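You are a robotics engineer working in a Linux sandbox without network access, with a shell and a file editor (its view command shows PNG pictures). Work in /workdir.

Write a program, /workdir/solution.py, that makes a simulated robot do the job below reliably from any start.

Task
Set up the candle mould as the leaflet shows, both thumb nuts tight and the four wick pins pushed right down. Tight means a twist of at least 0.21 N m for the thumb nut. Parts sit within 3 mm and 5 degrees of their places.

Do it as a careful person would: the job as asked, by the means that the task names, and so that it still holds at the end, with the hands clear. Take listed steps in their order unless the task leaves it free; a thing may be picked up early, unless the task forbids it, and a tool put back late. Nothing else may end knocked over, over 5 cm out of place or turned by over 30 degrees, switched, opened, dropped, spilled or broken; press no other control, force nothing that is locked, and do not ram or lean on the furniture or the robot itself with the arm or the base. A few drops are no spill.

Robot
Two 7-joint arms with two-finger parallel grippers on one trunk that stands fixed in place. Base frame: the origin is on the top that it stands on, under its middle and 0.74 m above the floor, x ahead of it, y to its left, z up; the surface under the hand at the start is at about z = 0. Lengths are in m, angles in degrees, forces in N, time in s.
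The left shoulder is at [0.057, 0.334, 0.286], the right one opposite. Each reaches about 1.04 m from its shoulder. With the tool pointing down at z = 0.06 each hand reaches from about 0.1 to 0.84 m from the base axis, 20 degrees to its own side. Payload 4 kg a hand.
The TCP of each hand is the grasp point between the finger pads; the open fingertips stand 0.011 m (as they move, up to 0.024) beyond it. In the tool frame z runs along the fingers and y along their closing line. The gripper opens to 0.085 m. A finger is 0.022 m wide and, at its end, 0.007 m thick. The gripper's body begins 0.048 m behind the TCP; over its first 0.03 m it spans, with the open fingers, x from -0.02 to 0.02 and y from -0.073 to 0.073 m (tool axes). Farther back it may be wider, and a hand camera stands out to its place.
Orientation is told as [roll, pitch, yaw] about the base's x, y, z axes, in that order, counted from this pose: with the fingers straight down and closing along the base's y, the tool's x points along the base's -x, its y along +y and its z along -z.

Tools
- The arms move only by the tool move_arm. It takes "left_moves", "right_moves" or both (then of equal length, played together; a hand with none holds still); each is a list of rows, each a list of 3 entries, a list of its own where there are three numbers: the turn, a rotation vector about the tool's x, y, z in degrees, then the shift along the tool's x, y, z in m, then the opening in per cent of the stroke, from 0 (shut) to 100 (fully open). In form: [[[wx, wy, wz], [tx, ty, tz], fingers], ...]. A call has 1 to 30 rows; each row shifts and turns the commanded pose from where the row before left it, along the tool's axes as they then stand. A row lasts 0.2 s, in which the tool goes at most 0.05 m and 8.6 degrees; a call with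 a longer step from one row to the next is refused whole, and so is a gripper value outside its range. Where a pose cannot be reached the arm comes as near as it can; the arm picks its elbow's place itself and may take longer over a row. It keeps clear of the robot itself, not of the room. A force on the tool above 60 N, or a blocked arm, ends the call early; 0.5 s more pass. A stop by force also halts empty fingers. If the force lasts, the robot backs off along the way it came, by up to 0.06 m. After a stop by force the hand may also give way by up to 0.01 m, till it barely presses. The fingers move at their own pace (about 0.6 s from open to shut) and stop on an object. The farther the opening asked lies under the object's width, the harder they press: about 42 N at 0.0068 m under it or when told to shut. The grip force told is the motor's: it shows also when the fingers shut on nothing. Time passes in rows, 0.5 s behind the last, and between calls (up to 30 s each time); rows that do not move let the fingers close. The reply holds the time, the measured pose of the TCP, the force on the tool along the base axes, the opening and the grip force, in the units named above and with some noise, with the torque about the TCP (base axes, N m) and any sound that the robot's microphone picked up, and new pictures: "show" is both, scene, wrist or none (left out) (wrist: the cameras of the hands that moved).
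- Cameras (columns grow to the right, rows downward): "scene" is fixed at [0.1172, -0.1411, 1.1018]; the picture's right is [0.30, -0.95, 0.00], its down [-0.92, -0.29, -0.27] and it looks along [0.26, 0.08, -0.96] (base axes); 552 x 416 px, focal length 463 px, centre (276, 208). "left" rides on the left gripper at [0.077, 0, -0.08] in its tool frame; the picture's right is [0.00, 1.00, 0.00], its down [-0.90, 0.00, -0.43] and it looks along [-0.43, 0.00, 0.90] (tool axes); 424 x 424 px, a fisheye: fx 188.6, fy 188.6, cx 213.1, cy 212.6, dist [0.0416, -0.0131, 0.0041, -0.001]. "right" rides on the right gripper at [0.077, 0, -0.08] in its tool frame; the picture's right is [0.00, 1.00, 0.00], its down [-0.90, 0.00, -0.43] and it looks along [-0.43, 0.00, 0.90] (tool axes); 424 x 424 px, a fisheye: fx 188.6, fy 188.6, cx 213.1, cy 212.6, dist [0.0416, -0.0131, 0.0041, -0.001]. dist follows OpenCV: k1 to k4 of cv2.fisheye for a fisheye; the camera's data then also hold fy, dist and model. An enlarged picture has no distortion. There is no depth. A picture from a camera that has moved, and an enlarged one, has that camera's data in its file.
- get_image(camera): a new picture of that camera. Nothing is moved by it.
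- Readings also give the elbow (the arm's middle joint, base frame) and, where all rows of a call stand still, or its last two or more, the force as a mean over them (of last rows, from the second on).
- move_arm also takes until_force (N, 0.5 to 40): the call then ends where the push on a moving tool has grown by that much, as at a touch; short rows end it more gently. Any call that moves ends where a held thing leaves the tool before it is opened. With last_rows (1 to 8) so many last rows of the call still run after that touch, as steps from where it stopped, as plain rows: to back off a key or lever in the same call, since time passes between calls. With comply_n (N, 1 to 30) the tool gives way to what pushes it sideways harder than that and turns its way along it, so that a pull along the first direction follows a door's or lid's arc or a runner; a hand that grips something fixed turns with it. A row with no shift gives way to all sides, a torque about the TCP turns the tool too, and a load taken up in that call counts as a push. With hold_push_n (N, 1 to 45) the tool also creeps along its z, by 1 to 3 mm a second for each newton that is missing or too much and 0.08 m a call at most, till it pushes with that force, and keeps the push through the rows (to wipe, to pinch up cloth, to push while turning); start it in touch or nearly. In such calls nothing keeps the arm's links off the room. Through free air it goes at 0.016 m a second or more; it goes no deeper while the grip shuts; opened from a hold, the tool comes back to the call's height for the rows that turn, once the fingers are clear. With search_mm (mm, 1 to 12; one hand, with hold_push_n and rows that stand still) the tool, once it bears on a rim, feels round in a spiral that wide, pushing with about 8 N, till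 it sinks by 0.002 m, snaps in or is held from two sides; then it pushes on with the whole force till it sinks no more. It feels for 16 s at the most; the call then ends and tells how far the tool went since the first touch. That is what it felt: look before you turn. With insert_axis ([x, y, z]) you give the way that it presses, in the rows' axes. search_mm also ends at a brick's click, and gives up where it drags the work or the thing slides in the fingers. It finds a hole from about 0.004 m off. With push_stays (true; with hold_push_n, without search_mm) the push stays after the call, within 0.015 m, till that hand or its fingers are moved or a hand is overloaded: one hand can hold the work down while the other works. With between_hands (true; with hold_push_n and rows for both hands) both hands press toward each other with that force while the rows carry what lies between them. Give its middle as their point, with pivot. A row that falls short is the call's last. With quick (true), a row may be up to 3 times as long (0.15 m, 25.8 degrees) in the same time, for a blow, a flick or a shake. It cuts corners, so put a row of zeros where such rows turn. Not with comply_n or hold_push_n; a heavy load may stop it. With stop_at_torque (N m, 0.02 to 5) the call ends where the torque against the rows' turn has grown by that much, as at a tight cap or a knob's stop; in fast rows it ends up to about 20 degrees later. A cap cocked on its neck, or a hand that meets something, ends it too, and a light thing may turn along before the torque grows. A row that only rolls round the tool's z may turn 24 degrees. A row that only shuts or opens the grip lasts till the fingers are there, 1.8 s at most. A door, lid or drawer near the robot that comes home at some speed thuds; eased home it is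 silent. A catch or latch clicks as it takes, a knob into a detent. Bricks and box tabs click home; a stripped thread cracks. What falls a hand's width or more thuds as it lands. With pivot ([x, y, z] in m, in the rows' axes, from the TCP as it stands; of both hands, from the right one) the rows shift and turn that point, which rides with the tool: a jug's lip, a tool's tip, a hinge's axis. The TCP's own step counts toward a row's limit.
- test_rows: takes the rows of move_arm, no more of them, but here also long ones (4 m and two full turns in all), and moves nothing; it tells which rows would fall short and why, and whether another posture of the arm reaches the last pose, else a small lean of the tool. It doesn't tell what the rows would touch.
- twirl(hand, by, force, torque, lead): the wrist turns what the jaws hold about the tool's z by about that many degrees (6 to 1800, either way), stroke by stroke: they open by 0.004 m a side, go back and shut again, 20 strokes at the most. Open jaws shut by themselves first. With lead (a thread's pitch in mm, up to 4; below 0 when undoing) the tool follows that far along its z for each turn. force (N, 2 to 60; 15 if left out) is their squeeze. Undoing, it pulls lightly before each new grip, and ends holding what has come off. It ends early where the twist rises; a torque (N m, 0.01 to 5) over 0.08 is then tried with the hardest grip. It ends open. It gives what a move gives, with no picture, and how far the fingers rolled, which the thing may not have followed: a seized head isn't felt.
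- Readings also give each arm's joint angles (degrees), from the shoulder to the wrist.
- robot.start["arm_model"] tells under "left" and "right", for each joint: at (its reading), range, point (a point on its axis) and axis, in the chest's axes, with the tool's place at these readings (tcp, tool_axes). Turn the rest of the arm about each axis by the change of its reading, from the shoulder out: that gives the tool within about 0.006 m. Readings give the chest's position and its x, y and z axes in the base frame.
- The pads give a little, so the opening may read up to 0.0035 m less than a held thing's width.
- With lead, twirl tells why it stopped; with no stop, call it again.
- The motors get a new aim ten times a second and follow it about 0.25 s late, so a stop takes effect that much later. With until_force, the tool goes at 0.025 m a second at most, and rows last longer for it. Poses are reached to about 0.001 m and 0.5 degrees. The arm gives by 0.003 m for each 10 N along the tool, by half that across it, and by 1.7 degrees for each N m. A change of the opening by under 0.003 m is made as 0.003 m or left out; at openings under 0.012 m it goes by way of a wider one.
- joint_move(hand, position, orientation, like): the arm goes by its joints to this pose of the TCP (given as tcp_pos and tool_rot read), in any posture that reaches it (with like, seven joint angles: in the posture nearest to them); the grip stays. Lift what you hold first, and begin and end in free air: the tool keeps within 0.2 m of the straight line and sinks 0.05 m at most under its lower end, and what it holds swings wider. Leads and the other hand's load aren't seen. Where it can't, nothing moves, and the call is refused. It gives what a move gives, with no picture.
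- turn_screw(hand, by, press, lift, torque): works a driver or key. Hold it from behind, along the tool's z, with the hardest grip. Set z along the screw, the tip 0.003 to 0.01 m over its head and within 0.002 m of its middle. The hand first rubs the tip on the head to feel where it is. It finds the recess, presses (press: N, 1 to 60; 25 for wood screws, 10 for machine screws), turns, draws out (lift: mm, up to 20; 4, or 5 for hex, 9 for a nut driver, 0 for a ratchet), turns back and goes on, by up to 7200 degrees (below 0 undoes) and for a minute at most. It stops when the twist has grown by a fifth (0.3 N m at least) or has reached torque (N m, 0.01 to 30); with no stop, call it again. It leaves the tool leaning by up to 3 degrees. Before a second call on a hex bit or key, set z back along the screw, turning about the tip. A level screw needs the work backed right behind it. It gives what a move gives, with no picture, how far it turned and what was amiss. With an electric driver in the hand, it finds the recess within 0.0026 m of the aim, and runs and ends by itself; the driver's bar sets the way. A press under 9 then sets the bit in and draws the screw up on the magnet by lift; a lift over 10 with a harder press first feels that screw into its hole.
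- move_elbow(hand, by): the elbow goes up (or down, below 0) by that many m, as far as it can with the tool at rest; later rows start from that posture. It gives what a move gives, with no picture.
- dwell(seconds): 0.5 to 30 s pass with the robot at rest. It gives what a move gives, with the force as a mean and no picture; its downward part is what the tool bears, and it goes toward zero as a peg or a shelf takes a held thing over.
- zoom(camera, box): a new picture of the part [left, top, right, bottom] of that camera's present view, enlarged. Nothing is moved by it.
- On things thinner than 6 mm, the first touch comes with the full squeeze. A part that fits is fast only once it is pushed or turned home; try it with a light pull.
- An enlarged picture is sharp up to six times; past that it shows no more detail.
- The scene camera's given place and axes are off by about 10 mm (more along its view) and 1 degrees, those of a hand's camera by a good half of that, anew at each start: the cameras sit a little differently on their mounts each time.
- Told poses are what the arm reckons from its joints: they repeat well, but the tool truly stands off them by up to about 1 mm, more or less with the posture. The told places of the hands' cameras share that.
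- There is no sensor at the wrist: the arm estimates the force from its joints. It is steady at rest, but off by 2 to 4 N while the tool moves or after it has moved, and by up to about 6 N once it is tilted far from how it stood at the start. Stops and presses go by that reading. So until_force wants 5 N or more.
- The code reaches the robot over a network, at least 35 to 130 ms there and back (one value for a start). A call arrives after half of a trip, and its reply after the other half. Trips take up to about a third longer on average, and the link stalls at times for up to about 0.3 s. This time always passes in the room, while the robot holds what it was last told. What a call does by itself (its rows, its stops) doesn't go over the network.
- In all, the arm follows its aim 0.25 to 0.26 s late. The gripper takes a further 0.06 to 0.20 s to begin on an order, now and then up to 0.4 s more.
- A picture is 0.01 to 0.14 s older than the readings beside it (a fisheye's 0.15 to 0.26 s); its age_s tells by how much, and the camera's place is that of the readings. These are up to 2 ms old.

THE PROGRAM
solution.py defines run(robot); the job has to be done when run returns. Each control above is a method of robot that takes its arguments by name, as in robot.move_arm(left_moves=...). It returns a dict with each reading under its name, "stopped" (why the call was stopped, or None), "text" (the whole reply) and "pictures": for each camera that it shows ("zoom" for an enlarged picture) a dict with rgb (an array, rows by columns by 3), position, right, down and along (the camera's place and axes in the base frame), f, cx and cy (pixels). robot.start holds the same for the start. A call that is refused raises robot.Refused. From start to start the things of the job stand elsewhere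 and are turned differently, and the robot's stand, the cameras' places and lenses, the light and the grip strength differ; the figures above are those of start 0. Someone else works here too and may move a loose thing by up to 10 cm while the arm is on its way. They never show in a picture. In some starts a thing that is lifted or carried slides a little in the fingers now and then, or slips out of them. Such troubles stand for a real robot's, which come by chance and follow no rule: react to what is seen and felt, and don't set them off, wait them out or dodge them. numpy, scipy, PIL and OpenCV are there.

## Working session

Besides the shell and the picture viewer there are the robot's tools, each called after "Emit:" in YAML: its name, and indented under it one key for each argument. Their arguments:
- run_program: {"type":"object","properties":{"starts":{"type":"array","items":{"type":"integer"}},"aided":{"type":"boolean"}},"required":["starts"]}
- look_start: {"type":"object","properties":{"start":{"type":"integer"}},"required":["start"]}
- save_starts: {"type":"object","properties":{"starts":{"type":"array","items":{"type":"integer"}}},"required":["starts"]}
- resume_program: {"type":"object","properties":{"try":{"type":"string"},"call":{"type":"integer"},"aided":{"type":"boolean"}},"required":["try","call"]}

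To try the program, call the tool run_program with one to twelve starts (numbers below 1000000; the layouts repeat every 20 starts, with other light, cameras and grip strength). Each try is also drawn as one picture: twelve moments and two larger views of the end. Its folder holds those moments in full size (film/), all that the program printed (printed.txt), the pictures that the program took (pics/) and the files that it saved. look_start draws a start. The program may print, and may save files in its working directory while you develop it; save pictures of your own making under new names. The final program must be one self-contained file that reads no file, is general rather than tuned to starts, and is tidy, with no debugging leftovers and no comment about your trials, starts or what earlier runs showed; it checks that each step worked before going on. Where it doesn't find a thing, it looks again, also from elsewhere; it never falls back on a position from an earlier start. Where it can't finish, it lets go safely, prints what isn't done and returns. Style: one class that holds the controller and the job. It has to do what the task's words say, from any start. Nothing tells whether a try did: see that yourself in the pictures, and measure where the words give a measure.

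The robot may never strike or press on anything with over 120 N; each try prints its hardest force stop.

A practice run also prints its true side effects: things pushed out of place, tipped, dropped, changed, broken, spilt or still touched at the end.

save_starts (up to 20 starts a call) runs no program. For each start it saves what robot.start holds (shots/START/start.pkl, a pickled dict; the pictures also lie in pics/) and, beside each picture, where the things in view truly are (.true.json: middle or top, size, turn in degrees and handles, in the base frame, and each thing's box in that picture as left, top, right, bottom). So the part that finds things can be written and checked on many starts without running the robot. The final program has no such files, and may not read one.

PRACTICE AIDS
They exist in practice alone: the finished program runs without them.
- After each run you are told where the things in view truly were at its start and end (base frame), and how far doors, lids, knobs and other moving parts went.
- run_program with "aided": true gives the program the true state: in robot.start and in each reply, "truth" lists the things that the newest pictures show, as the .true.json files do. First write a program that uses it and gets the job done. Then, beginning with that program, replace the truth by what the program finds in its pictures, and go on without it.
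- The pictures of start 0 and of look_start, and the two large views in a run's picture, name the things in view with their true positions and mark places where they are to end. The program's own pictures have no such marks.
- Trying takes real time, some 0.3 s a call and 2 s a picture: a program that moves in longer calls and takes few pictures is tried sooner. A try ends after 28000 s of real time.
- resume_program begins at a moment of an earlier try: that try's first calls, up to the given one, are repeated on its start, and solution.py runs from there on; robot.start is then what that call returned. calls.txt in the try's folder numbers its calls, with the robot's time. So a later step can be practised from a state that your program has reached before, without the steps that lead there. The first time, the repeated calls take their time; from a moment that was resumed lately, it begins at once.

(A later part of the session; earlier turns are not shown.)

```bash
cd /workdir && ls && wc -l src/*.py dev/*.py
```

```text
build.sh
dev
pics
runs
shots
solution.py
src
start0
t_truth.py
v
   402 src/a_vision.py
    37 src/b1_map.py
   281 src/b2_survey.py
   387 src/c_control.py
   623 src/d_job.py
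    35 dev/ba.py
    74 dev/ctl0.py
    91 dev/d_explore.py
    36 dev/ex1.py
    22 dev/ex2.py
    46 dev/ex3.py
    65 dev/lib0.py
    26 dev/live.py
    13 dev/mont.py
    50 dev/off.py
    22 dev/stats.py
     7 dev/sv.py
    20 dev/t1.py
    15 dev/t10.py
     7 dev/t11.py
    12 dev/t12.py
    10 dev/t13.py
    18 dev/t14.py
    26 dev/t15.py
    20 dev/t16.py
    15 dev/t17.py
    16 dev/t18.py
    20 dev/t19.py
    51 dev/t2.py
    29 dev/t3.py
    25 dev/t4.py
    11 dev/t5.py
    11 dev/t6.py
    10 dev/t7.py
    10 dev/t7b.py
    11 dev/t8.py
    14 dev/t9.py
    99 dev/tail.py
   150 dev/vis.py
     9 dev/x_fast.py
    42 dev/x_nut.py
  2868 total
```

```bash
cd /workdir && cat src/a_vision.py
```

```text
"""Sets up the candle mould: plugs, tubes, plate, spacers, bar, thumb nuts, wick pins.

Parts are found in the hand cameras' pictures and measured by fitting their edges.
Every move is planned against a height map of the table. Poses are 4 x 4 matrices
in metres; the shapes of the parts and of the hand are given in millimetres.
"""
from contextlib import suppress
from functools import lru_cache
from itertools import product
from types import SimpleNamespace as Bag

import cv2
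import numpy as np
from numpy.linalg import inv, norm
from scipy.spatial import cKDTree
from scipy.spatial.transform import Rotation

MM = 0.001
DEG = np.pi / 180
UNITS = np.repeat([MM, DEG], 3)


# ---------------------------------------------------------------- geometry

def turn(vector):
    return Rotation.from_rotvec(vector).as_matrix()


def twist(rotation):
    return Rotation.from_matrix(rotation[:3, :3]).as_rotvec()


def frame(rotation=np.eye(3), place=(0, 0, 0)):
    pose = np.eye(4)
    pose[:3, :3], pose[:3, 3] = rotation, place
    return pose


def shift(x=0.0, y=0.0, z=0.0):
    return frame(place=(x, y, z))


def spin(yaw=0.0, tilt=0.0, roll=0.0):
    return frame(Rotation.from_euler('xyz', [roll, tilt, yaw], degrees=True).as_matrix())


def apply(pose, points):
    return np.asarray(points) @ pose[:3, :3].T + pose[:3, 3]


def unit(vectors):
    return vectors / (norm(vectors, axis=-1, keepdims=True) + 1e-12)


def lean(pose):
    """Angle between the pose's z axis and the vertical, in degrees."""
    return np.arccos(np.clip(pose[2, 2], -1, 1)) / DEG


def heading(pose):
    """Turn of the pose's x axis about the vertical, in degrees."""
    return np.arctan2(pose[1, 0], pose[0, 0]) / DEG


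def apart(one, other):
    """Level distance between two poses."""
    return norm(one[:2, 3] - other[:2, 3])


def at_height(pose, z):
    return shift(z=z - pose[2, 3]) @ pose


DOWN = frame(np.diag([-1.0, 1.0, -1.0]))


# ------------------------------------------------------------------ shapes

def segment(start, end):
    """Points along a straight edge, each with the edge's direction."""
    start, end = np.array(start, float), np.array(end, float)
    count = max(2, int(norm(end - start) / 1.5))
    points = start + np.outer((np.arange(count) + 0.5) / count, end - start)
    return np.hstack([points, np.tile(unit(end - start), (count, 1))])


def circle(x, z, radius):
    angle = np.linspace(0, 2 * np.pi, int(20 + 4 * radius), endpoint=False)
    cos, sin = np.cos(angle), np.sin(angle)
    return np.column_stack([x + radius * cos, radius * sin, z + 0 * cos, -sin, cos, 0 * cos])


def shape(box=None, lathe=None, holes=(), lines=()):
    """A box or a turned body (rows of height and radius) with turned holes along x."""
    form = Bag(lathe=None, holes=[(x, np.array(rows, float)) for x, rows in holes])
    edges = [segment(*line) for line in lines]
    edges += [circle(x, z, r) for x, rows in holes for z, r in rows]
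    if lathe:
        form.lathe = np.array(lathe, float)
        edges += [circle(0, z, r) for z, r in lathe]
        box = (2 * form.lathe[:, 1].max(),) * 2 + (lathe[-1][0],)
    elif box:
        ring = [(x * box[0] / 2, y * box[1] / 2) for x, y in ((-1, -1), (1, -1), (1, 1), (-1, 1))]
        for here, before in zip(ring, ring[-1:] + ring):
            edges += [segment(here + (z,), before + (z,)) for z in (0, box[2])]
            edges.append(segment(here + (0,), here + (box[2],)))
    form.size = np.array(box or (0, 0, 0), float)
    form.bounds = form.size * [[-0.5, -0.5, 0], [0.5, 0.5, 1]]
    form.edges, form.reach = edges, norm(np.vstack(edges)[:, :3], axis=1).max()
    return form


def corners(form, pose):
    box = np.stack(np.meshgrid(*form.bounds.T), -1).reshape(-1, 3)
    return apply(pose, box * MM)


def upside_down(kind):
    """The move that puts a part's top where its foot was."""
    return shift(z=SHAPES[kind].size[2] * MM) @ spin(0, 180)


def solid(form, points):
    """Tells which points, all within the shape's bounds, lie in its material."""
    x, y, z = np.moveaxis(points, -1, 0)
    full = (z > 0.05) & (z < form.size[2] - 0.05)
    if form.lathe is not None:
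        full &= np.hypot(x, y) < np.interp(z, *form.lathe.T) - 0.1
    for middle, rows in form.holes:
        full &= (np.hypot(x - middle, y) > np.interp(z, *rows.T) + 0.1) | (z < rows[0, 0])
    return full


def pierce(bounds, pose, points, eye):
    """Where the rays from the points to the eye enter and leave each box."""
    back = inv(pose)
    start = apply(back, points) / MM
    ray = apply(back, eye) / MM - start
    reach, ray = norm(ray, axis=1), unit(ray) + 1e-9
    steps = (bounds[..., None, :] - start) / ray
    near = np.maximum(steps.min(-3).max(-1), 0.4)
    far = np.minimum(steps.max(-3).min(-1), reach)
    return start, ray, near, far


def hides(form, pose, points, eye):
    start, ray, near, far = pierce(form.bounds, pose, points, eye)
    hit = far > near
    steps = near[hit, None] + np.outer((far - near)[hit], np.linspace(0, 1, 32) ** 1.5)
    hit[hit] = solid(form, start[hit, None] + ray[hit, None] * steps[..., None]).any(1)
    return hit


def silhouette(form, eye):
    """The side lines of a turned body as seen from the eye (in the shape's frame)."""
    lines = []
    rows = [] if form.lathe is None else form.lathe
    for (z0, radius), (z1, next_radius) in zip(rows, rows[1:]):
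        if radius == next_radius and norm(eye[:2]) > 1.05 * radius:
            for side in (-1, 1):
                angle = np.arctan2(eye[1], eye[0]) + side * np.arccos(radius / norm(eye[:2]))
                x, y = radius * np.cos(angle), radius * np.sin(angle)
                lines.append(segment((x, y, z0), (x, y, z1)))
    return lines


CELLS = (-90, -30, 30, 90)
RODS = (-137.5, 137.5)
LONG = ('plate', 'bar')
REVERSIBLE = ('tube', 'spacer')
SHAPES = {
    'base': shape((320, 85, 20), holes=[(x, [(12, 20.5), (18, 20.5), (20, 22.4)]) for x in CELLS]),
    'rod': shape(lathe=[(0, 4), (145.3, 4), (146.5, 2.9)]),
    'plug': shape(lathe=[(0, 20), (14, 20), (14.01, 16.5), (20, 16.5), (26, 14.1)],
                  holes=[(0, [(13, 1.8), (26, 12.1)])]),
    'tube': shape(lathe=[(0, 20), (90, 20)], holes=[(0, [(0, 17), (89.2, 17)])]),
    'plate': shape((305, 54, 13), holes=[(x, [(7.7, 15.8), (13, 20.9)]) for x in CELLS]
                   + [(x, [(11, 4.4), (13, 6.35)]) for x in RODS]),
    'spacer': shape(lathe=[(0, 10), (20, 10)], holes=[(0, [(19, 4.5), (20, 5.5)])]),
    'bar': shape((305, 20, 10), holes=[(x, [(6.5, 1.9), (10, 5.25)]) for x in CELLS]
                 + [(x, [(8, 4.5), (10, 6.5)]) for x in RODS]),
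    'nut': shape(lathe=[(0, 8), (4, 8), (4.01, 15), (16, 15)], holes=[(0, [(4, 4.2), (16, 4.2)])]),
    'pin': shape(lathe=[(0, 1.5), (136, 1.5), (136.01, 6.8), (154.5, 6.8)]),
}


# ---------------------------------------------------------------- the hand

def fingertip(width):
    """How far the fingertips stand beyond the TCP at this opening (mm)."""
    return np.sqrt(57.5 ** 2 - (width / 2 - 5.6) ** 2) - 33


def finger_pads(width):
    """The edges of the finger pads that the hand's own camera sees."""
    end = fingertip(width) + 0.4
    root = end - 37.4
    lines = []
    for side in (-1, 1):
        face, seam, back = (side * (width / 2 + depth) for depth in (0.05, 1.6, 6.68))
        lines += [((11, y, root + 1), (11, y, end - 6)) for y in (face, seam, back)]
        lines += [((-11, face, root + 1), (-11, face, end - 6)), ((11, seam, root), (11, back, root)),
                  ((10, face, root), (-10, face, root)), ((5, face, end), (-5, face, end))]
    return shape(lines=lines)


def finger_boxes(width):
    """Boxes round the fingers, their links and the front of the gripper's body."""
    end, half = fingertip(width), width / 2
    rows = [(11, half, half + 7, end - 38, end), (11.5, half + 7, half + 13, end - 38, end - 6)]
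    levels = np.linspace(end - 38, -66, 5)
    outer = np.linspace(half + 32, 62 + width / 7, 5)
    inner = np.linspace(half, 0, 5)
    rows += [(19.5, inner[k + 1], outer[k + 1], levels[k + 1], levels[k]) for k in range(4)]
    rows += [(19.5, 0, outer[-1], -95, -66), (20, 0, 38, -80, -48)]
    return np.array([[[-x, min(side * a, side * b), z0], [x, max(side * a, side * b), z1]]
                     for x, a, b, z0, z1 in rows for side in (-1, 1)])


@lru_cache(maxsize=32)
def hand_points(width):
    """Points on the hand's outside, in metres in the tool frame."""
    others = [[[-55, -19, -120], [-30, 19, -79]], [[30, -20, -125], [99, 20, -79]],
              [[-45, -46, -165], [80, 46, -138]]]
    points = []
    for low, high in list(finger_boxes(width)) + others:
        axes = [np.linspace(a, b, int((b - a) / 5) + 2) for a, b in zip(low, high)]
        grid = np.stack(np.meshgrid(*axes), -1).reshape(-1, 3)
        points.append(grid[((grid == low) | (grid == high)).any(1)])
    for z in np.arange(-80, -360, -8):
        radius = np.interp(-z, [80, 100, 165, 170, 280, 300], [30, 38, 38, 46, 46, 52])
        points += [circle(0, z, r)[::4, :3] for r in (radius, radius - 6)]
    return np.vstack(points) * MM


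# ------------------------------------------------------------------ vision

def camera_pose(picture):
    left, _, right = np.linalg.svd(np.column_stack([picture['right'], picture['down'], picture['along']]))
    return frame(left @ right, picture['position'])


def make_view(picture, pose):
    """A picture, taken from this pose, with its colour gradients and their noise."""
    smooth = cv2.GaussianBlur(picture['rgb'].astype(np.float32), (0, 0), 1.0)
    gx, gy = (cv2.Sobel(smooth, cv2.CV_32F, *order, scale=16) for order in ((1, 0), (0, 1)))
    noise = max(32.0, float(np.median(np.sqrt((gx ** 2 + gy ** 2).sum(2)))))
    return Bag(pose=pose, f=picture['f'], centre=np.array([picture['cx'], picture['cy']]) - 0.5, dist=None,
               rgb=np.uint8(smooth), gx=np.int16(gx), gy=np.int16(gy), noise=noise)


def project(view, points):
    ray = (points - view.pose[:3, 3]) @ view.pose[:3, :3]
    if view.dist is None:
        return view.centre + view.f * ray[..., :2] / np.maximum(ray[..., 2:], 1e-4)
    angle = np.arctan2(norm(ray[..., :2], axis=-1), ray[..., 2])
    radius = view.f * angle * np.polyval([*view.dist[::-1], 1], angle ** 2)
    return view.centre + unit(ray[..., :2]) * radius[..., None]


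def sample(image, pixels):
    flat = pixels.reshape(-1, 2).astype(np.float32)
    table = np.pad(flat, ((0, 512 - len(flat) % 512), (0, 0))).reshape(-1, 512, 2)
    values = cv2.remap(image, table, None, cv2.INTER_LINEAR).reshape((-1,) + image.shape[2:])
    return values[:len(flat)].reshape(pixels.shape[:-1] + image.shape[2:])


def in_sight(view, points, screens=()):
    """Tells which points lie in the picture and are hidden by neither hand nor screens."""
    eye, pixels = view.pose[:3, 3], project(view, points)
    seen = ((pixels > 3) & (pixels < np.array(view.rgb.shape[1::-1]) - 4)).all(1)
    if view.boxes is not None:
        _, _, near, far = pierce(view.boxes, view.tool, points[seen], eye)
        seen[seen] = (far < near).all(0)
    for form, pose in screens:
        seen[seen] = ~hides(form, pose, points[seen], eye)
    return seen


def sight(view, parts, pivot, screens=()):
    """The edge points that the parts should show in the view; a fit moves them about pivot."""
    eye, rows = view.pose[:3, 3], []
    for form, pose in parts:
        for edge in form.edges + silhouette(form, apply(inv(pose), eye) / MM):
            rows.append(np.column_stack([apply(pose, edge[:, :3] * MM), edge[:, 3:] @ pose[:3, :3].T,
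                                         np.full(len(edge), len(rows))]))
    rows = np.vstack(rows)
    cells = np.column_stack([project(view, rows[:, :3]) // 4, rows[:, 6]])
    rows = rows[np.unique(cells, axis=0, return_index=True)[1]]
    rows = rows[abs((unit(eye - rows[:, :3]) * rows[:, 3:6]).sum(1)) < 0.98]
    rows = rows[in_sight(view, rows[:, :3], [*parts, *screens])]
    back = inv(pivot)
    found = Bag(view=view, pivot=pivot, points=apply(back, rows[:, :3]), along=rows[:, 3:6] @ back[:3, :3].T)
    if len(rows) > 8:
        pixels, normal, _ = edge_pixels(found, np.eye(4))
        near = cKDTree(pixels).query(pixels, 8)[1]
        gap = abs(((pixels[near] - pixels[:, None]) * normal[:, None]).sum(2))
        parallel = abs((normal[near] * normal[:, None]).sum(2)) > 0.9
        close = norm(pixels[near] - pixels[:, None], axis=2) < 8
        clear = ~(close & parallel & (gap < 3) & (rows[near, 6] != rows[:, None, 6])).any(1)
        found.points, found.along = found.points[clear], found.along[clear]
    return found


def edge_pixels(seen, change):
    """Pixels, edge normals and the pixels' derivatives by a further shift and turn."""
    pose = seen.pivot @ change
    points = apply(pose, seen.points)
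    pixels = project(seen.view, points)
    by_shift = np.stack([(project(seen.view, points + 1e-5 * axis) - pixels) / 1e-5
                         for axis in pose[:3, :3].T], -1)
    along = unit(np.einsum('nij,nj->ni', by_shift, seen.along))
    slope = np.concatenate([by_shift, np.cross(seen.points[:, None], by_shift)], -1)
    return pixels, along[:, ::-1] * [-1, 1], slope


def find_edges(view, pixels, normal, reach):
    """Offset along each normal to the likeliest edge within reach, and its weight."""
    half = int(np.ceil(reach)) + 1
    steps = np.arange(-half, half + 1.0)
    along = normal[:, ::-1] * [1, -1]
    probes = (pixels[:, None, None] + steps[:, None, None] * normal[:, None, None]
              + np.array([[-1.5], [0], [1.5]]) * along[:, None, None])
    gx, gy = sample(view.gx, probes).mean(2), sample(view.gy, probes).mean(2)
    across, lengthwise = (norm(gx * way[:, None, :1] + gy * way[:, None, 1:], axis=2)
                          for way in (normal, along))
    before, here, after = across[:, :-2], across[:, 1:-1], across[:, 2:]
    peak = (here >= before) & (here > after) & (here > 1.6 * view.noise) & (here > 2 * lengthwise[:, 1:-1])
    best = (peak * np.sqrt(here) * np.exp(-2 * (steps[1:-1] / half) ** 2)).argmax(1)
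    before, here, after, peak = (a[np.arange(len(best)), best] for a in (before, here, after, peak))
    fine = np.clip(0.5 * (before - after) / (before - 2 * here + after - 1e-9), -0.5, 0.5)
    return steps[1:-1][best] + fine, peak * here ** 2 / (here ** 2 + (3 * view.noise) ** 2)


def edge_field(view, blur):
    """The picture's edge directions as double-angle vectors of length 0 to 1."""
    gx, gy = np.float32(view.gx), np.float32(view.gy)
    xx, yy, xy = (np.einsum('ijk,ijk->ij', a, b) for a, b in ((gx, gx), (gy, gy), (gx, gy)))
    energy = xx + yy + (3 * view.noise) ** 2
    return cv2.GaussianBlur(np.dstack([(xx - yy) / energy, 2 * xy / energy]), (0, 0), blur)


def search(sights, spans, steps):
    """Tries a grid of shifts and turns; returns the one whose edges agree best."""
    axes = [np.arange(-round(span / step), round(span / step) + 1) * step for span, step in zip(spans, steps)]
    grid = np.stack(np.meshgrid(*axes), -1).reshape(-1, 6).astype(np.float32)
    score = -1e-3 * norm(grid / steps, axis=1)
    for seen in sights:
        if len(seen.points):
            pixels, normal, slope = (np.float32(a[::len(a) // 160 + 1]) for a in edge_pixels(seen, np.eye(4)))
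            blur = max(0.5, 0.5 * np.median(abs(slope[..., :3]).max((1, 2))) * steps[0])
            probes = pixels + (grid @ slope.reshape(-1, 6).T).reshape(len(grid), -1, 2)
            doubled = np.column_stack([normal[:, 0] ** 2 - normal[:, 1] ** 2, 2 * normal.prod(1)])
            score += sample(edge_field(seen.view, blur), probes).reshape(len(grid), -1) @ doubled.ravel()
    best = grid[score.argmax()]
    return frame(turn(best[3:]), best[:3])


def fit(sights, sigmas, offset=np.eye(4), reaches=(1.5, 1.0, 0.6, 0.6)):
    """Robust fit of the edges. The pivot already lies by offset from where it was expected."""
    sights = [seen for seen in sights if len(seen.points)]
    change, prior = np.eye(4), np.asarray(sigmas, float) ** -2
    if not sights:
        return Bag(change=change, match=0.0, count=0)
    for reach in reaches:
        rows = []
        for seen in sights:
            pixels, normal, slope = edge_pixels(seen, change)
            span = max(2.0, reach * MM * np.median(norm(slope[..., :3], axis=2)))
            rows.append(np.column_stack([np.einsum('ni,nij->nj', normal, slope),
                                         *find_edges(seen.view, pixels, normal, span),
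                                         np.full(len(pixels), span / 4)]))
        rows = np.vstack(rows)
        slope, (gap, weight, scale) = rows[:, :6], rows[:, 6:].T
        moved = np.concatenate([(offset @ change)[:3, 3], twist(offset @ change)])
        step = np.zeros(6)
        for widen in (3, 2, 1, 1, 1, 1):
            trust = weight / (1 + ((gap - slope @ step) / (scale * widen)) ** 2) / 4
            step = np.linalg.solve(slope.T @ (slope * trust[:, None]) + np.diag(prior),
                                   slope.T @ (trust * gap) - prior * moved)
        change = change @ frame(turn(step[3:]), step[:3])
    good = (weight > 0) & (abs(gap - slope @ step) < 2 * scale)
    return Bag(change=change, match=good.mean(), count=int(good.sum()))


def measure(views, parts, pivot, sigmas, spans=None, screens=()):
    """Where the rigid group of parts, given in the pivot's frame, really is.

    sigmas and spans hold three shifts in mm and three turns in degrees along the pivot's axes.
    """
    def sights(pose):
        return [sight(view, [(form, pose @ place) for form, place in parts], pose, screens) for view in views]

    offset = np.eye(4)
    if spans is not None:
        size = max(max(norm(place[:3, 3]) / MM, form.reach) for form, place in parts)
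        step = max(1.0, max(spans[:3]) / 14)
        steps = np.array([step, step, 2 * step] + [step / max(size, 20) / DEG] * 3)
        offset = search(sights(pivot), np.array(spans) * UNITS, steps * UNITS)
    result = fit(sights(pivot @ offset), np.array(sigmas) * UNITS, offset)
    result.pose = pivot @ offset @ result.change
    return result
```

```bash
cd /workdir && cat src/b1_map.py
```

```text
# ------------------------------------------------------------- the workplace

MAP_CORNER, MAP_STEP, MAP_SIZE = np.array([-0.45, -1.0]), 0.002, (750, 1050)


def map_cells(points):
    """Row and column of the height map under each point."""
    cells = np.rint((points[..., :2] - MAP_CORNER) / MAP_STEP).astype(int)
    return np.clip(cells, 0, np.array(MAP_SIZE) - 1)


def raise_map(heights, points, top):
    """Raises the map to top within the points' outline."""
    cells = map_cells(points)
    low, high = cells.min(0), cells.max(0) + 1
    mask = np.zeros(high - low, np.uint8)
    cv2.fillConvexPoly(mask, cv2.convexHull((cells - low)[:, ::-1].astype(np.int32)), 1)
    patch = heights[low[0]:high[0], low[1]:high[1]]
    np.maximum(patch, mask * np.float32(top), out=patch)


def body_points(form, pose):
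    """Points along a shape's edges."""
    return apply(pose, np.vstack(form.edges)[::2, :3] * MM)


def widen(heights, margin):
    """The map with every obstacle grown by margin (mm), or shrunk if that is below 0."""
    size = 2 * round(abs(margin) * MM / MAP_STEP) + 1
    disc = np.uint8(np.hypot(*np.indices((size, size)) - size // 2) <= size // 2 + 0.3)
    return (cv2.dilate if margin > 0 else cv2.erode)(heights, disc)


def is_clear(heights, points):
    return bool((points[:, 2] > heights[tuple(map_cells(points).T)] - MM / 2).all())
```

```bash
cd /workdir && cat src/b2_survey.py
```

```text
# -------------------------------------------------------------- the survey

# What marks a part from above: a colour, the height at which it shows, the size of the patch that
# has it (length and width, or inner and outer radius) and the height of its foot, all in mm; then
# the patch's full contrast with its border.
LOOKS = {
    'base': Bag(colour='dark', height=20, face=(320, 85), foot=0, full=0.3),
    'plate': Bag(colour='blue', height=20, face=(305, 54), foot=7, full=0.14),
    'bar': Bag(colour='yellow', height=20, face=(305, 20), foot=12, full=0.14),
    'pin': Bag(colour='dark', height=154, face=(0, 6), foot=6, full=0.45),
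    'tube': Bag(colour='dark', height=90, face=(0, 15), foot=0, full=0.9),
    'plug': Bag(colour='red', height=18, face=(0, 19), foot=0, full=0.18),
    'nut': Bag(colour='yellow', height=15, face=(0, 14), foot=0, full=0.14),
    'spacer': Bag(colour='light', height=20, face=(5, 10), foot=0, full=0.4),
}
MAP_POINTS = np.dstack([*(np.indices(MAP_SIZE) * MAP_STEP + MAP_CORNER[:, None, None]), np.zeros(MAP_SIZE)])
BALL = unit(np.delete(np.indices((3, 3, 3)).reshape(3, -1).T - 1.0, 13, axis=0))


def fill_outline(mask, pixels):
    cv2.fillConvexPoly(mask, cv2.convexHull(np.rint(pixels).astype(np.int32)), 1)


def map_pixels(view):
    """Where each cell of the map lies in the picture."""
    return cv2.resize(np.float32(project(view, MAP_POINTS[2::5, 2::5])), MAP_SIZE[::-1])


def around(pose, radius):
    """The cells of the map within radius (m) of the pose."""
    return np.hypot(MAP_POINTS[..., 0] - pose[0, 3], MAP_POINTS[..., 1] - pose[1, 3]) < radius


def make_chart(whole, tiles, limbs):
    """All that the camera sees from one place past its hand and the limbs, laid out on the map."""
    hidden = np.zeros(whole.rgb.shape[:2], np.uint8)
    for box in whole.boxes:
        fill_outline(hidden, project(whole, corners(Bag(bounds=box), whole.tool)))
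    for centre in limbs:
        if apply(inv(whole.pose), centre)[2] > 0.06:
            fill_outline(hidden, project(whole, centre + BALL * 0.05))
    pixels = map_pixels(whole)
    seen = (sample(cv2.dilate(hidden, np.ones((7, 7))), pixels) == 0) \
        & (norm(pixels - whole.centre, axis=2) < 0.98 * whole.centre.min())
    rgb = sample(np.float32(whole.rgb), pixels)
    rgb /= np.median(rgb[seen & around(whole.pose, 0.4)], axis=0)
    for tile in sorted(tiles, key=lambda tile: tile.f):
        pixels = map_pixels(tile)
        inside = seen & ((pixels > 1) & (pixels < len(tile.rgb) - 2)).all(2)
        if inside.any():
            patch = sample(np.float32(tile.rgb), pixels[inside])
            rgb[inside] = patch * np.median(rgb[inside] / (patch + 1), axis=0)
    red, green, blue = np.moveaxis(rgb, 2, 0)
    total = red + green + blue + 0.1
    light = np.log(total / 3)
    colours = dict(red=(red - 2 * green + blue) / total, yellow=(green - blue) / total,
                   blue=(blue - red) / total, light=light, dark=-light)
    return Bag(eye=whole.pose[:3, 3], whole=whole, tiles=tiles, seen=seen.astype(np.uint8), colours=colours)


def raised(chart, image, height):
    """A chart's image as it falls on the level plane at this height (m)."""
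    scale = 1 - height / chart.eye[2]
    row, column = (chart.eye[:2] - MAP_CORNER) / MAP_STEP * (1 - scale)
    return cv2.warpAffine(image, np.array([[scale, 0, column], [0, scale, row]]), MAP_SIZE[::-1])


def round_candidates(charts, kind):
    """The places that best show the part's patch of colour, in two charts if possible."""
    look = LOOKS[kind]
    inner, outer = look.face
    x, y = (np.indices((23, 23)) - 11) * MAP_STEP / MM
    radius, sector = np.hypot(x, y), np.arctan2(y, x) // (np.pi / 2) % 4
    masks = [(radius >= inner) & (radius <= outer)] + [radius < inner - 1] * (inner > 0)
    masks += [(radius >= outer + 2) & (radius <= outer + 6) & (sector == k) for k in range(4)]
    scores = []
    for chart in charts:
        image = raised(chart, chart.colours[look.colour].clip(-1, 1), look.height * MM)
        face, *rest = (cv2.filter2D(image, -1, np.float32(mask / mask.sum())) for mask in masks)
        contrast = face - (np.max(rest, axis=0) + np.mean(rest, axis=0)) / 2
        seen = cv2.erode(raised(chart, chart.seen, look.height * MM), np.ones((outer + 7,) * 2))
        scores.append(cv2.dilate(contrast.clip(0) * seen, np.ones((3, 3))))
    second, best = np.sort(scores, axis=0)[-2:]
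    score, found = cv2.blur(0.3 * best + 0.7 * second, (3, 3)), []
    while len(found) < 12 and score.max() > look.full / 3:
        cell = np.unravel_index(score.argmax(), MAP_SIZE)
        found.append(Bag(kind=kind, pose=shift(*MAP_POINTS[cell]), contrast=score[cell]))
        cv2.circle(score, (int(cell[1]), int(cell[0])), outer + 3, 0, -1)
    return found


def long_candidates(charts, kind):
    """The places and turns that best show the part's strip of colour."""
    look, step, side = LOOKS[kind], 4 * MM, 480
    seen = [raised(chart, chart.seen, look.height * MM) for chart in charts]
    images = [raised(chart, chart.colours[look.colour], look.height * MM) for chart in charts]
    count = np.sum(seen, axis=0)
    image = (np.multiply(images, seen).sum(0) / np.maximum(count, 1)).clip(0, 3 * look.full) * (count > 1)
    image = cv2.blur(np.float32(np.dstack([image, count < 2])), (3, 3))
    length, width = (int(size * MM / step) // 2 for size in look.face)
    found = []
    for yaw in range(0, 180, 2):
        grid = shift(x=0.3) @ spin(yaw) @ shift(-side * step / 2, -side * step / 2)
        to_map = np.column_stack([grid[:2, :2] * step, grid[:2, 3] - MAP_CORNER]) / MAP_STEP
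        turned, unseen = cv2.split(cv2.warpAffine(image, to_map[::-1], (side, side), borderValue=(0, 1),
                                                  flags=cv2.INTER_LINEAR | cv2.WARP_INVERSE_MAP))
        flank, end = cv2.blur(turned + unseen, (2 * length + 1, 3)), cv2.blur(turned + unseen, (7, 2 * width + 1))
        border = [np.roll(flank, way * (width + 2), 0) for way in (-1, 1)]
        border += [np.roll(end, way * (length + 4), 1) for way in (-1, 1)]
        score = (cv2.blur(turned, (2 * length + 1, 2 * width + 1))
                 - (np.max(border, axis=0) + np.mean(border, axis=0)) / 2)
        score[cv2.blur(unseen, (2 * length + 1, 2 * width + 1), borderType=cv2.BORDER_REPLICATE) > 0.1] = 0
        y, x = np.unravel_index(score.argmax(), score.shape)
        found.append(Bag(kind=kind, pose=grid @ shift(x * step, y * step), contrast=score[y, x]))
    found.sort(key=lambda thing: -thing.contrast)
    return [thing for k, thing in enumerate(found) if thing.contrast > look.full / 3
            and all(apart(thing.pose, other.pose) > 0.08 for other in found[:k])][:3]


def group(kind):
    """The shapes that make up a thing, in its own frame."""
    rods = [(SHAPES['rod'], shift(x * MM, 0, 0.02)) for x in RODS] * (kind == 'base')
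    return [(SHAPES[kind], np.eye(4))] + rods


def hub(thing):
    """A level frame at the middle of where the thing is gripped."""
    size = SHAPES[thing.kind].size[2]
    return shift(*apply(thing.pose, (0, 0, (size - 9 if thing.kind == 'pin' else size / 2) * MM)))


def bodies(things):
    return [(form, thing.pose @ place) for thing in things for form, place in group(thing.kind)]


def underside(kind, pose):
    """Height of the part's lowest point."""
    return body_points(SHAPES[kind], pose)[:, 2].min()


def confirm(charts, thing, parts, screens):
    """Fits a candidate's edges in the nearest charts; sets its pose and the evidence for it."""
    look, long = LOOKS[thing.kind], SHAPES[thing.kind].lathe is None
    thing.pose = at_height(thing.pose, look.foot * MM)
    spots = apply(at_height(thing.pose, look.height * MM), np.outer((0, -0.1, 0.1) if long else (0,), (1, 0, 0)))
    sigmas = {'plate': (8, 8, 6, 8, 2, 5), 'bar': (8, 8, 2, 1, 1, 5),
              'base': (8, 8, 0.3, 0.002, 0.002, 5)}.get(thing.kind, (5, 5, 0.3, 0.1, 0.1, 0.01))
    fits = []
    for chart in sorted(charts, key=lambda chart: norm(chart.eye - spots[0])):
        tiles = [tile for tile in chart.tiles if in_sight(tile, spots).any()]
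        shown = raised(chart, chart.seen, look.height * MM)[tuple(map_cells(spots).T)].any()
        if tiles and shown and len(fits) < 3:
            tiles.sort(key=lambda tile: abs(project(tile, spots) - len(tile.rgb) / 2).max())
            found = thing
            for spans in ((28, 14, 0, 0, 0, 10), (5, 4, 0, 0, 0, 1.5)) if long else ((6, 6, 0, 0, 0, 0),):
                found = measure(tiles[:3 if long else 1], parts, found.pose, sigmas, spans, screens)
            fits.append(found)
    fits = sorted([found for found in fits if found.count >= 8], key=lambda found: -found.match)[:2]
    fits = [found for found in fits if apart(found.pose, fits[0].pose) < 0.007]
    if fits:
        pose = frame(fits[0].pose[:3, :3], np.mean([found.pose[:3, 3] for found in fits], axis=0))
        thing.pose = shift(z=max(0, -underside(thing.kind, pose))) @ pose
    thing.match = np.mean([found.match for found in fits]) if fits else 0.0 if long else 0.5
    thing.evidence = min(1, thing.contrast / look.full) + thing.match
    return thing


def overlaps(thing, other):
    """Tells whether the thing's middle lies within the other one's outline."""
    place = apply(inv(other.pose), thing.pose[:3, 3])[:2] / MM
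    return bool((abs(place) < SHAPES[other.kind].size[:2] / 2 + 4).all())


def in_rack(pin, pins):
    """Tells whether another pin stands beside this one at the rack's pitch."""
    return any(abs(apart(pin.pose, other.pose) - 0.039) < 0.006 for other in pins)


def find_things(charts, kind, count, known, ruled_out, before=()):
    """Up to count things of this kind, apart from the known ones and the places ruled out.

    Those that stand where one was seen before are trusted more.
    """
    ruled_out = [thing for thing in ruled_out if thing.kind == kind]
    candidates = (long_candidates if SHAPES[kind].lathe is None else round_candidates)(charts, kind)
    candidates = [confirm(charts, thing, group(kind), bodies(known)) for thing in candidates
                  if not any(overlaps(thing, other) for other in known + ruled_out)]
    for thing in candidates:
        thing.familiar = any(other.kind == kind and apart(thing.pose, other.pose) < 0.008 for other in before)
        thing.examined = False
        if thing.familiar:
            thing.evidence += 0.25
        elif kind == 'pin' and not in_rack(thing, candidates):
            thing.evidence -= 0.5
    found = []
    for thing in sorted(candidates, key=lambda thing: -thing.evidence):
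        if thing.evidence > (1.7 if kind == 'nut' else 1.2) and not any(overlaps(thing, other) for other in found):
            found.append(thing)
    return found[:count]


def lying_poses(kind, step):
    """The ways in which a turned part can lie on the table, at turns of step degrees."""
    poses = [spin(yaw, slope) for slope in {'plug': (90, 111), 'pin': (87.8,)}.get(kind, (90,))
             for yaw in range(0, 180 if kind in REVERSIBLE else 360, step)]
    return [shift(z=-underside(kind, pose)) @ pose for pose in poses]


def identify(views, kind, place, screens):
    """The part that the views show near this place, however it rests there, or None."""
    rests = [shift(z=LOOKS[kind].foot * MM)] + [upside_down(kind)] * (kind in ('plug', 'nut'))
    span, best = 26 if kind == 'tube' else 14, None
    for rest in rests + lying_poses(kind, 15):
        pivot = hub(Bag(kind=kind, pose=rest))
        parts, yaw = [(SHAPES[kind], inv(pivot) @ rest)], 8 * (20 < lean(rest) < 160)
        found = Bag(pose=shift(*place[:2], pivot[2, 3]))
        for spans in ((span, span, 0, 0, 0, yaw), None):
            found = measure(views, parts, found.pose, (9, 9, 0.3, 0.1, 0.1, yaw + 0.01), spans, screens)
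        score = found.count * (1.7 - 1 / max(found.match, 0.1))
        if found.match > 0.6 and found.count > 25 and (best is None or score > best.score):
            best = Bag(kind=kind, pose=found.pose @ parts[0][1], score=score, examined=True)
    return best


def blob_places(charts, kind, blobs):
    """For each blob of a part's size, the place in it that most looks like a fallen part of this kind."""
    seen = np.array([raised(chart, chart.seen, 0.012) for chart in charts])
    colour = sum(raised(chart, chart.colours[LOOKS[kind].colour], 0.012) * mask for chart, mask in zip(charts, seen))
    colour = cv2.blur(np.float32(colour / np.maximum(seen.sum(0), 1)), (7, 7))
    count, labels, sizes, _ = cv2.connectedComponentsWithStats(np.uint8(blobs))
    masks = (labels == k for k in range(1, count) if 40 < sizes[k, cv2.CC_STAT_AREA] < 3000)
    return [MAP_POINTS[mask].mean(0) if kind == 'tube' else MAP_POINTS[mask][colour[mask].argmax()] for mask in masks]


LEAFLET = shape(lines=[((0, -211, 0), (0, 211, 0)), ((145, -211, 268), (145, 211, 268))]
                + [((0, y, 0), (145, y, 268)) for y in (-211, 211)])
WALL = shape(lines=[((0, -900, 0), (0, 700, 0))])


def find_furniture(charts, pins):
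    """The lower edges of the leaflet, which stands beside the pin rack, and of the wall behind it."""
    places = np.array([pin.pose[:2, 3] for pin in pins])
    across = np.linalg.svd(places - places.mean(0))[2][1]
    across *= np.sign(across[0])
    leaflet = shift(*places.mean(0)) @ spin(np.arctan2(across[1], across[0]) / DEG) @ shift(0.09, 0.3)
    views = [chart.whole for chart in charts]
    for spans in ((70, 90, 0, 0, 0, 10), (20, 20, 0, 0, 0, 2)):
        leaflet = measure(views, [(LEAFLET, np.eye(4))], leaflet, (30, 30, 0.1, 0.01, 0.01, 3), spans).pose
    wall = leaflet @ shift(x=0.21)
    for spans in ((60, 0, 0, 0, 0, 8), (14, 0, 0, 0, 0, 1)):
        wall = measure(views, [(WALL, np.eye(4))], wall, (30, 0.1, 0.1, 0.01, 0.01, 3), spans).pose
    return leaflet, wall


def clutter_heights(charts, outlines):
    """Heights of everything that all charts show as not being bare table, but for the outlined bodies."""
    masks = []
    for chart in charts:
        known = np.zeros(MAP_SIZE, np.uint8)
        for points in outlines:
            drop = chart.eye[2] / np.maximum(chart.eye[2] - points[:, 2:], 0.05)
            fill_outline(known, ((chart.eye + (points - chart.eye) * drop)[:, 1::-1] - MAP_CORNER[::-1]) / MAP_STEP)
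        open_view = (cv2.dilate(known, np.ones((7, 7))) == 0) & (cv2.erode(chart.seen, np.ones((7, 7))) > 0)
        light = cv2.blur(chart.colours['light'], (3, 3))
        busy = cv2.morphologyEx(light, cv2.MORPH_GRADIENT, np.ones((3, 3))) > 0.14
        for colour in ('red', 'yellow', 'blue'):
            busy |= cv2.blur(chart.colours[colour], (3, 3)) > 0.07
        busy = cv2.morphologyEx(np.uint8(busy & open_view), cv2.MORPH_CLOSE, np.ones((13, 13)))
        busy = cv2.dilate(busy, np.ones((4, 4)))
        masks.append(np.uint8(busy + 64 * (open_view & (busy == 0))))
    heights, standing = np.zeros(MAP_SIZE, np.float32), None
    for height in np.arange(0.004, 0.29, 0.008):
        votes = np.array([raised(chart, mask, height) for chart, mask in zip(charts, masks)])
        if standing is None:
            ground = np.uint8((votes.max(0) == 1) & (votes.sum(0) > 1))
            standing = cv2.morphologyEx(ground, cv2.MORPH_OPEN, np.ones((7, 7))) > 0
        standing &= cv2.dilate(np.uint8(votes.max(0) == 1), np.ones((5, 5))) > 0
        heights[standing] = height + 0.004
    return heights
```

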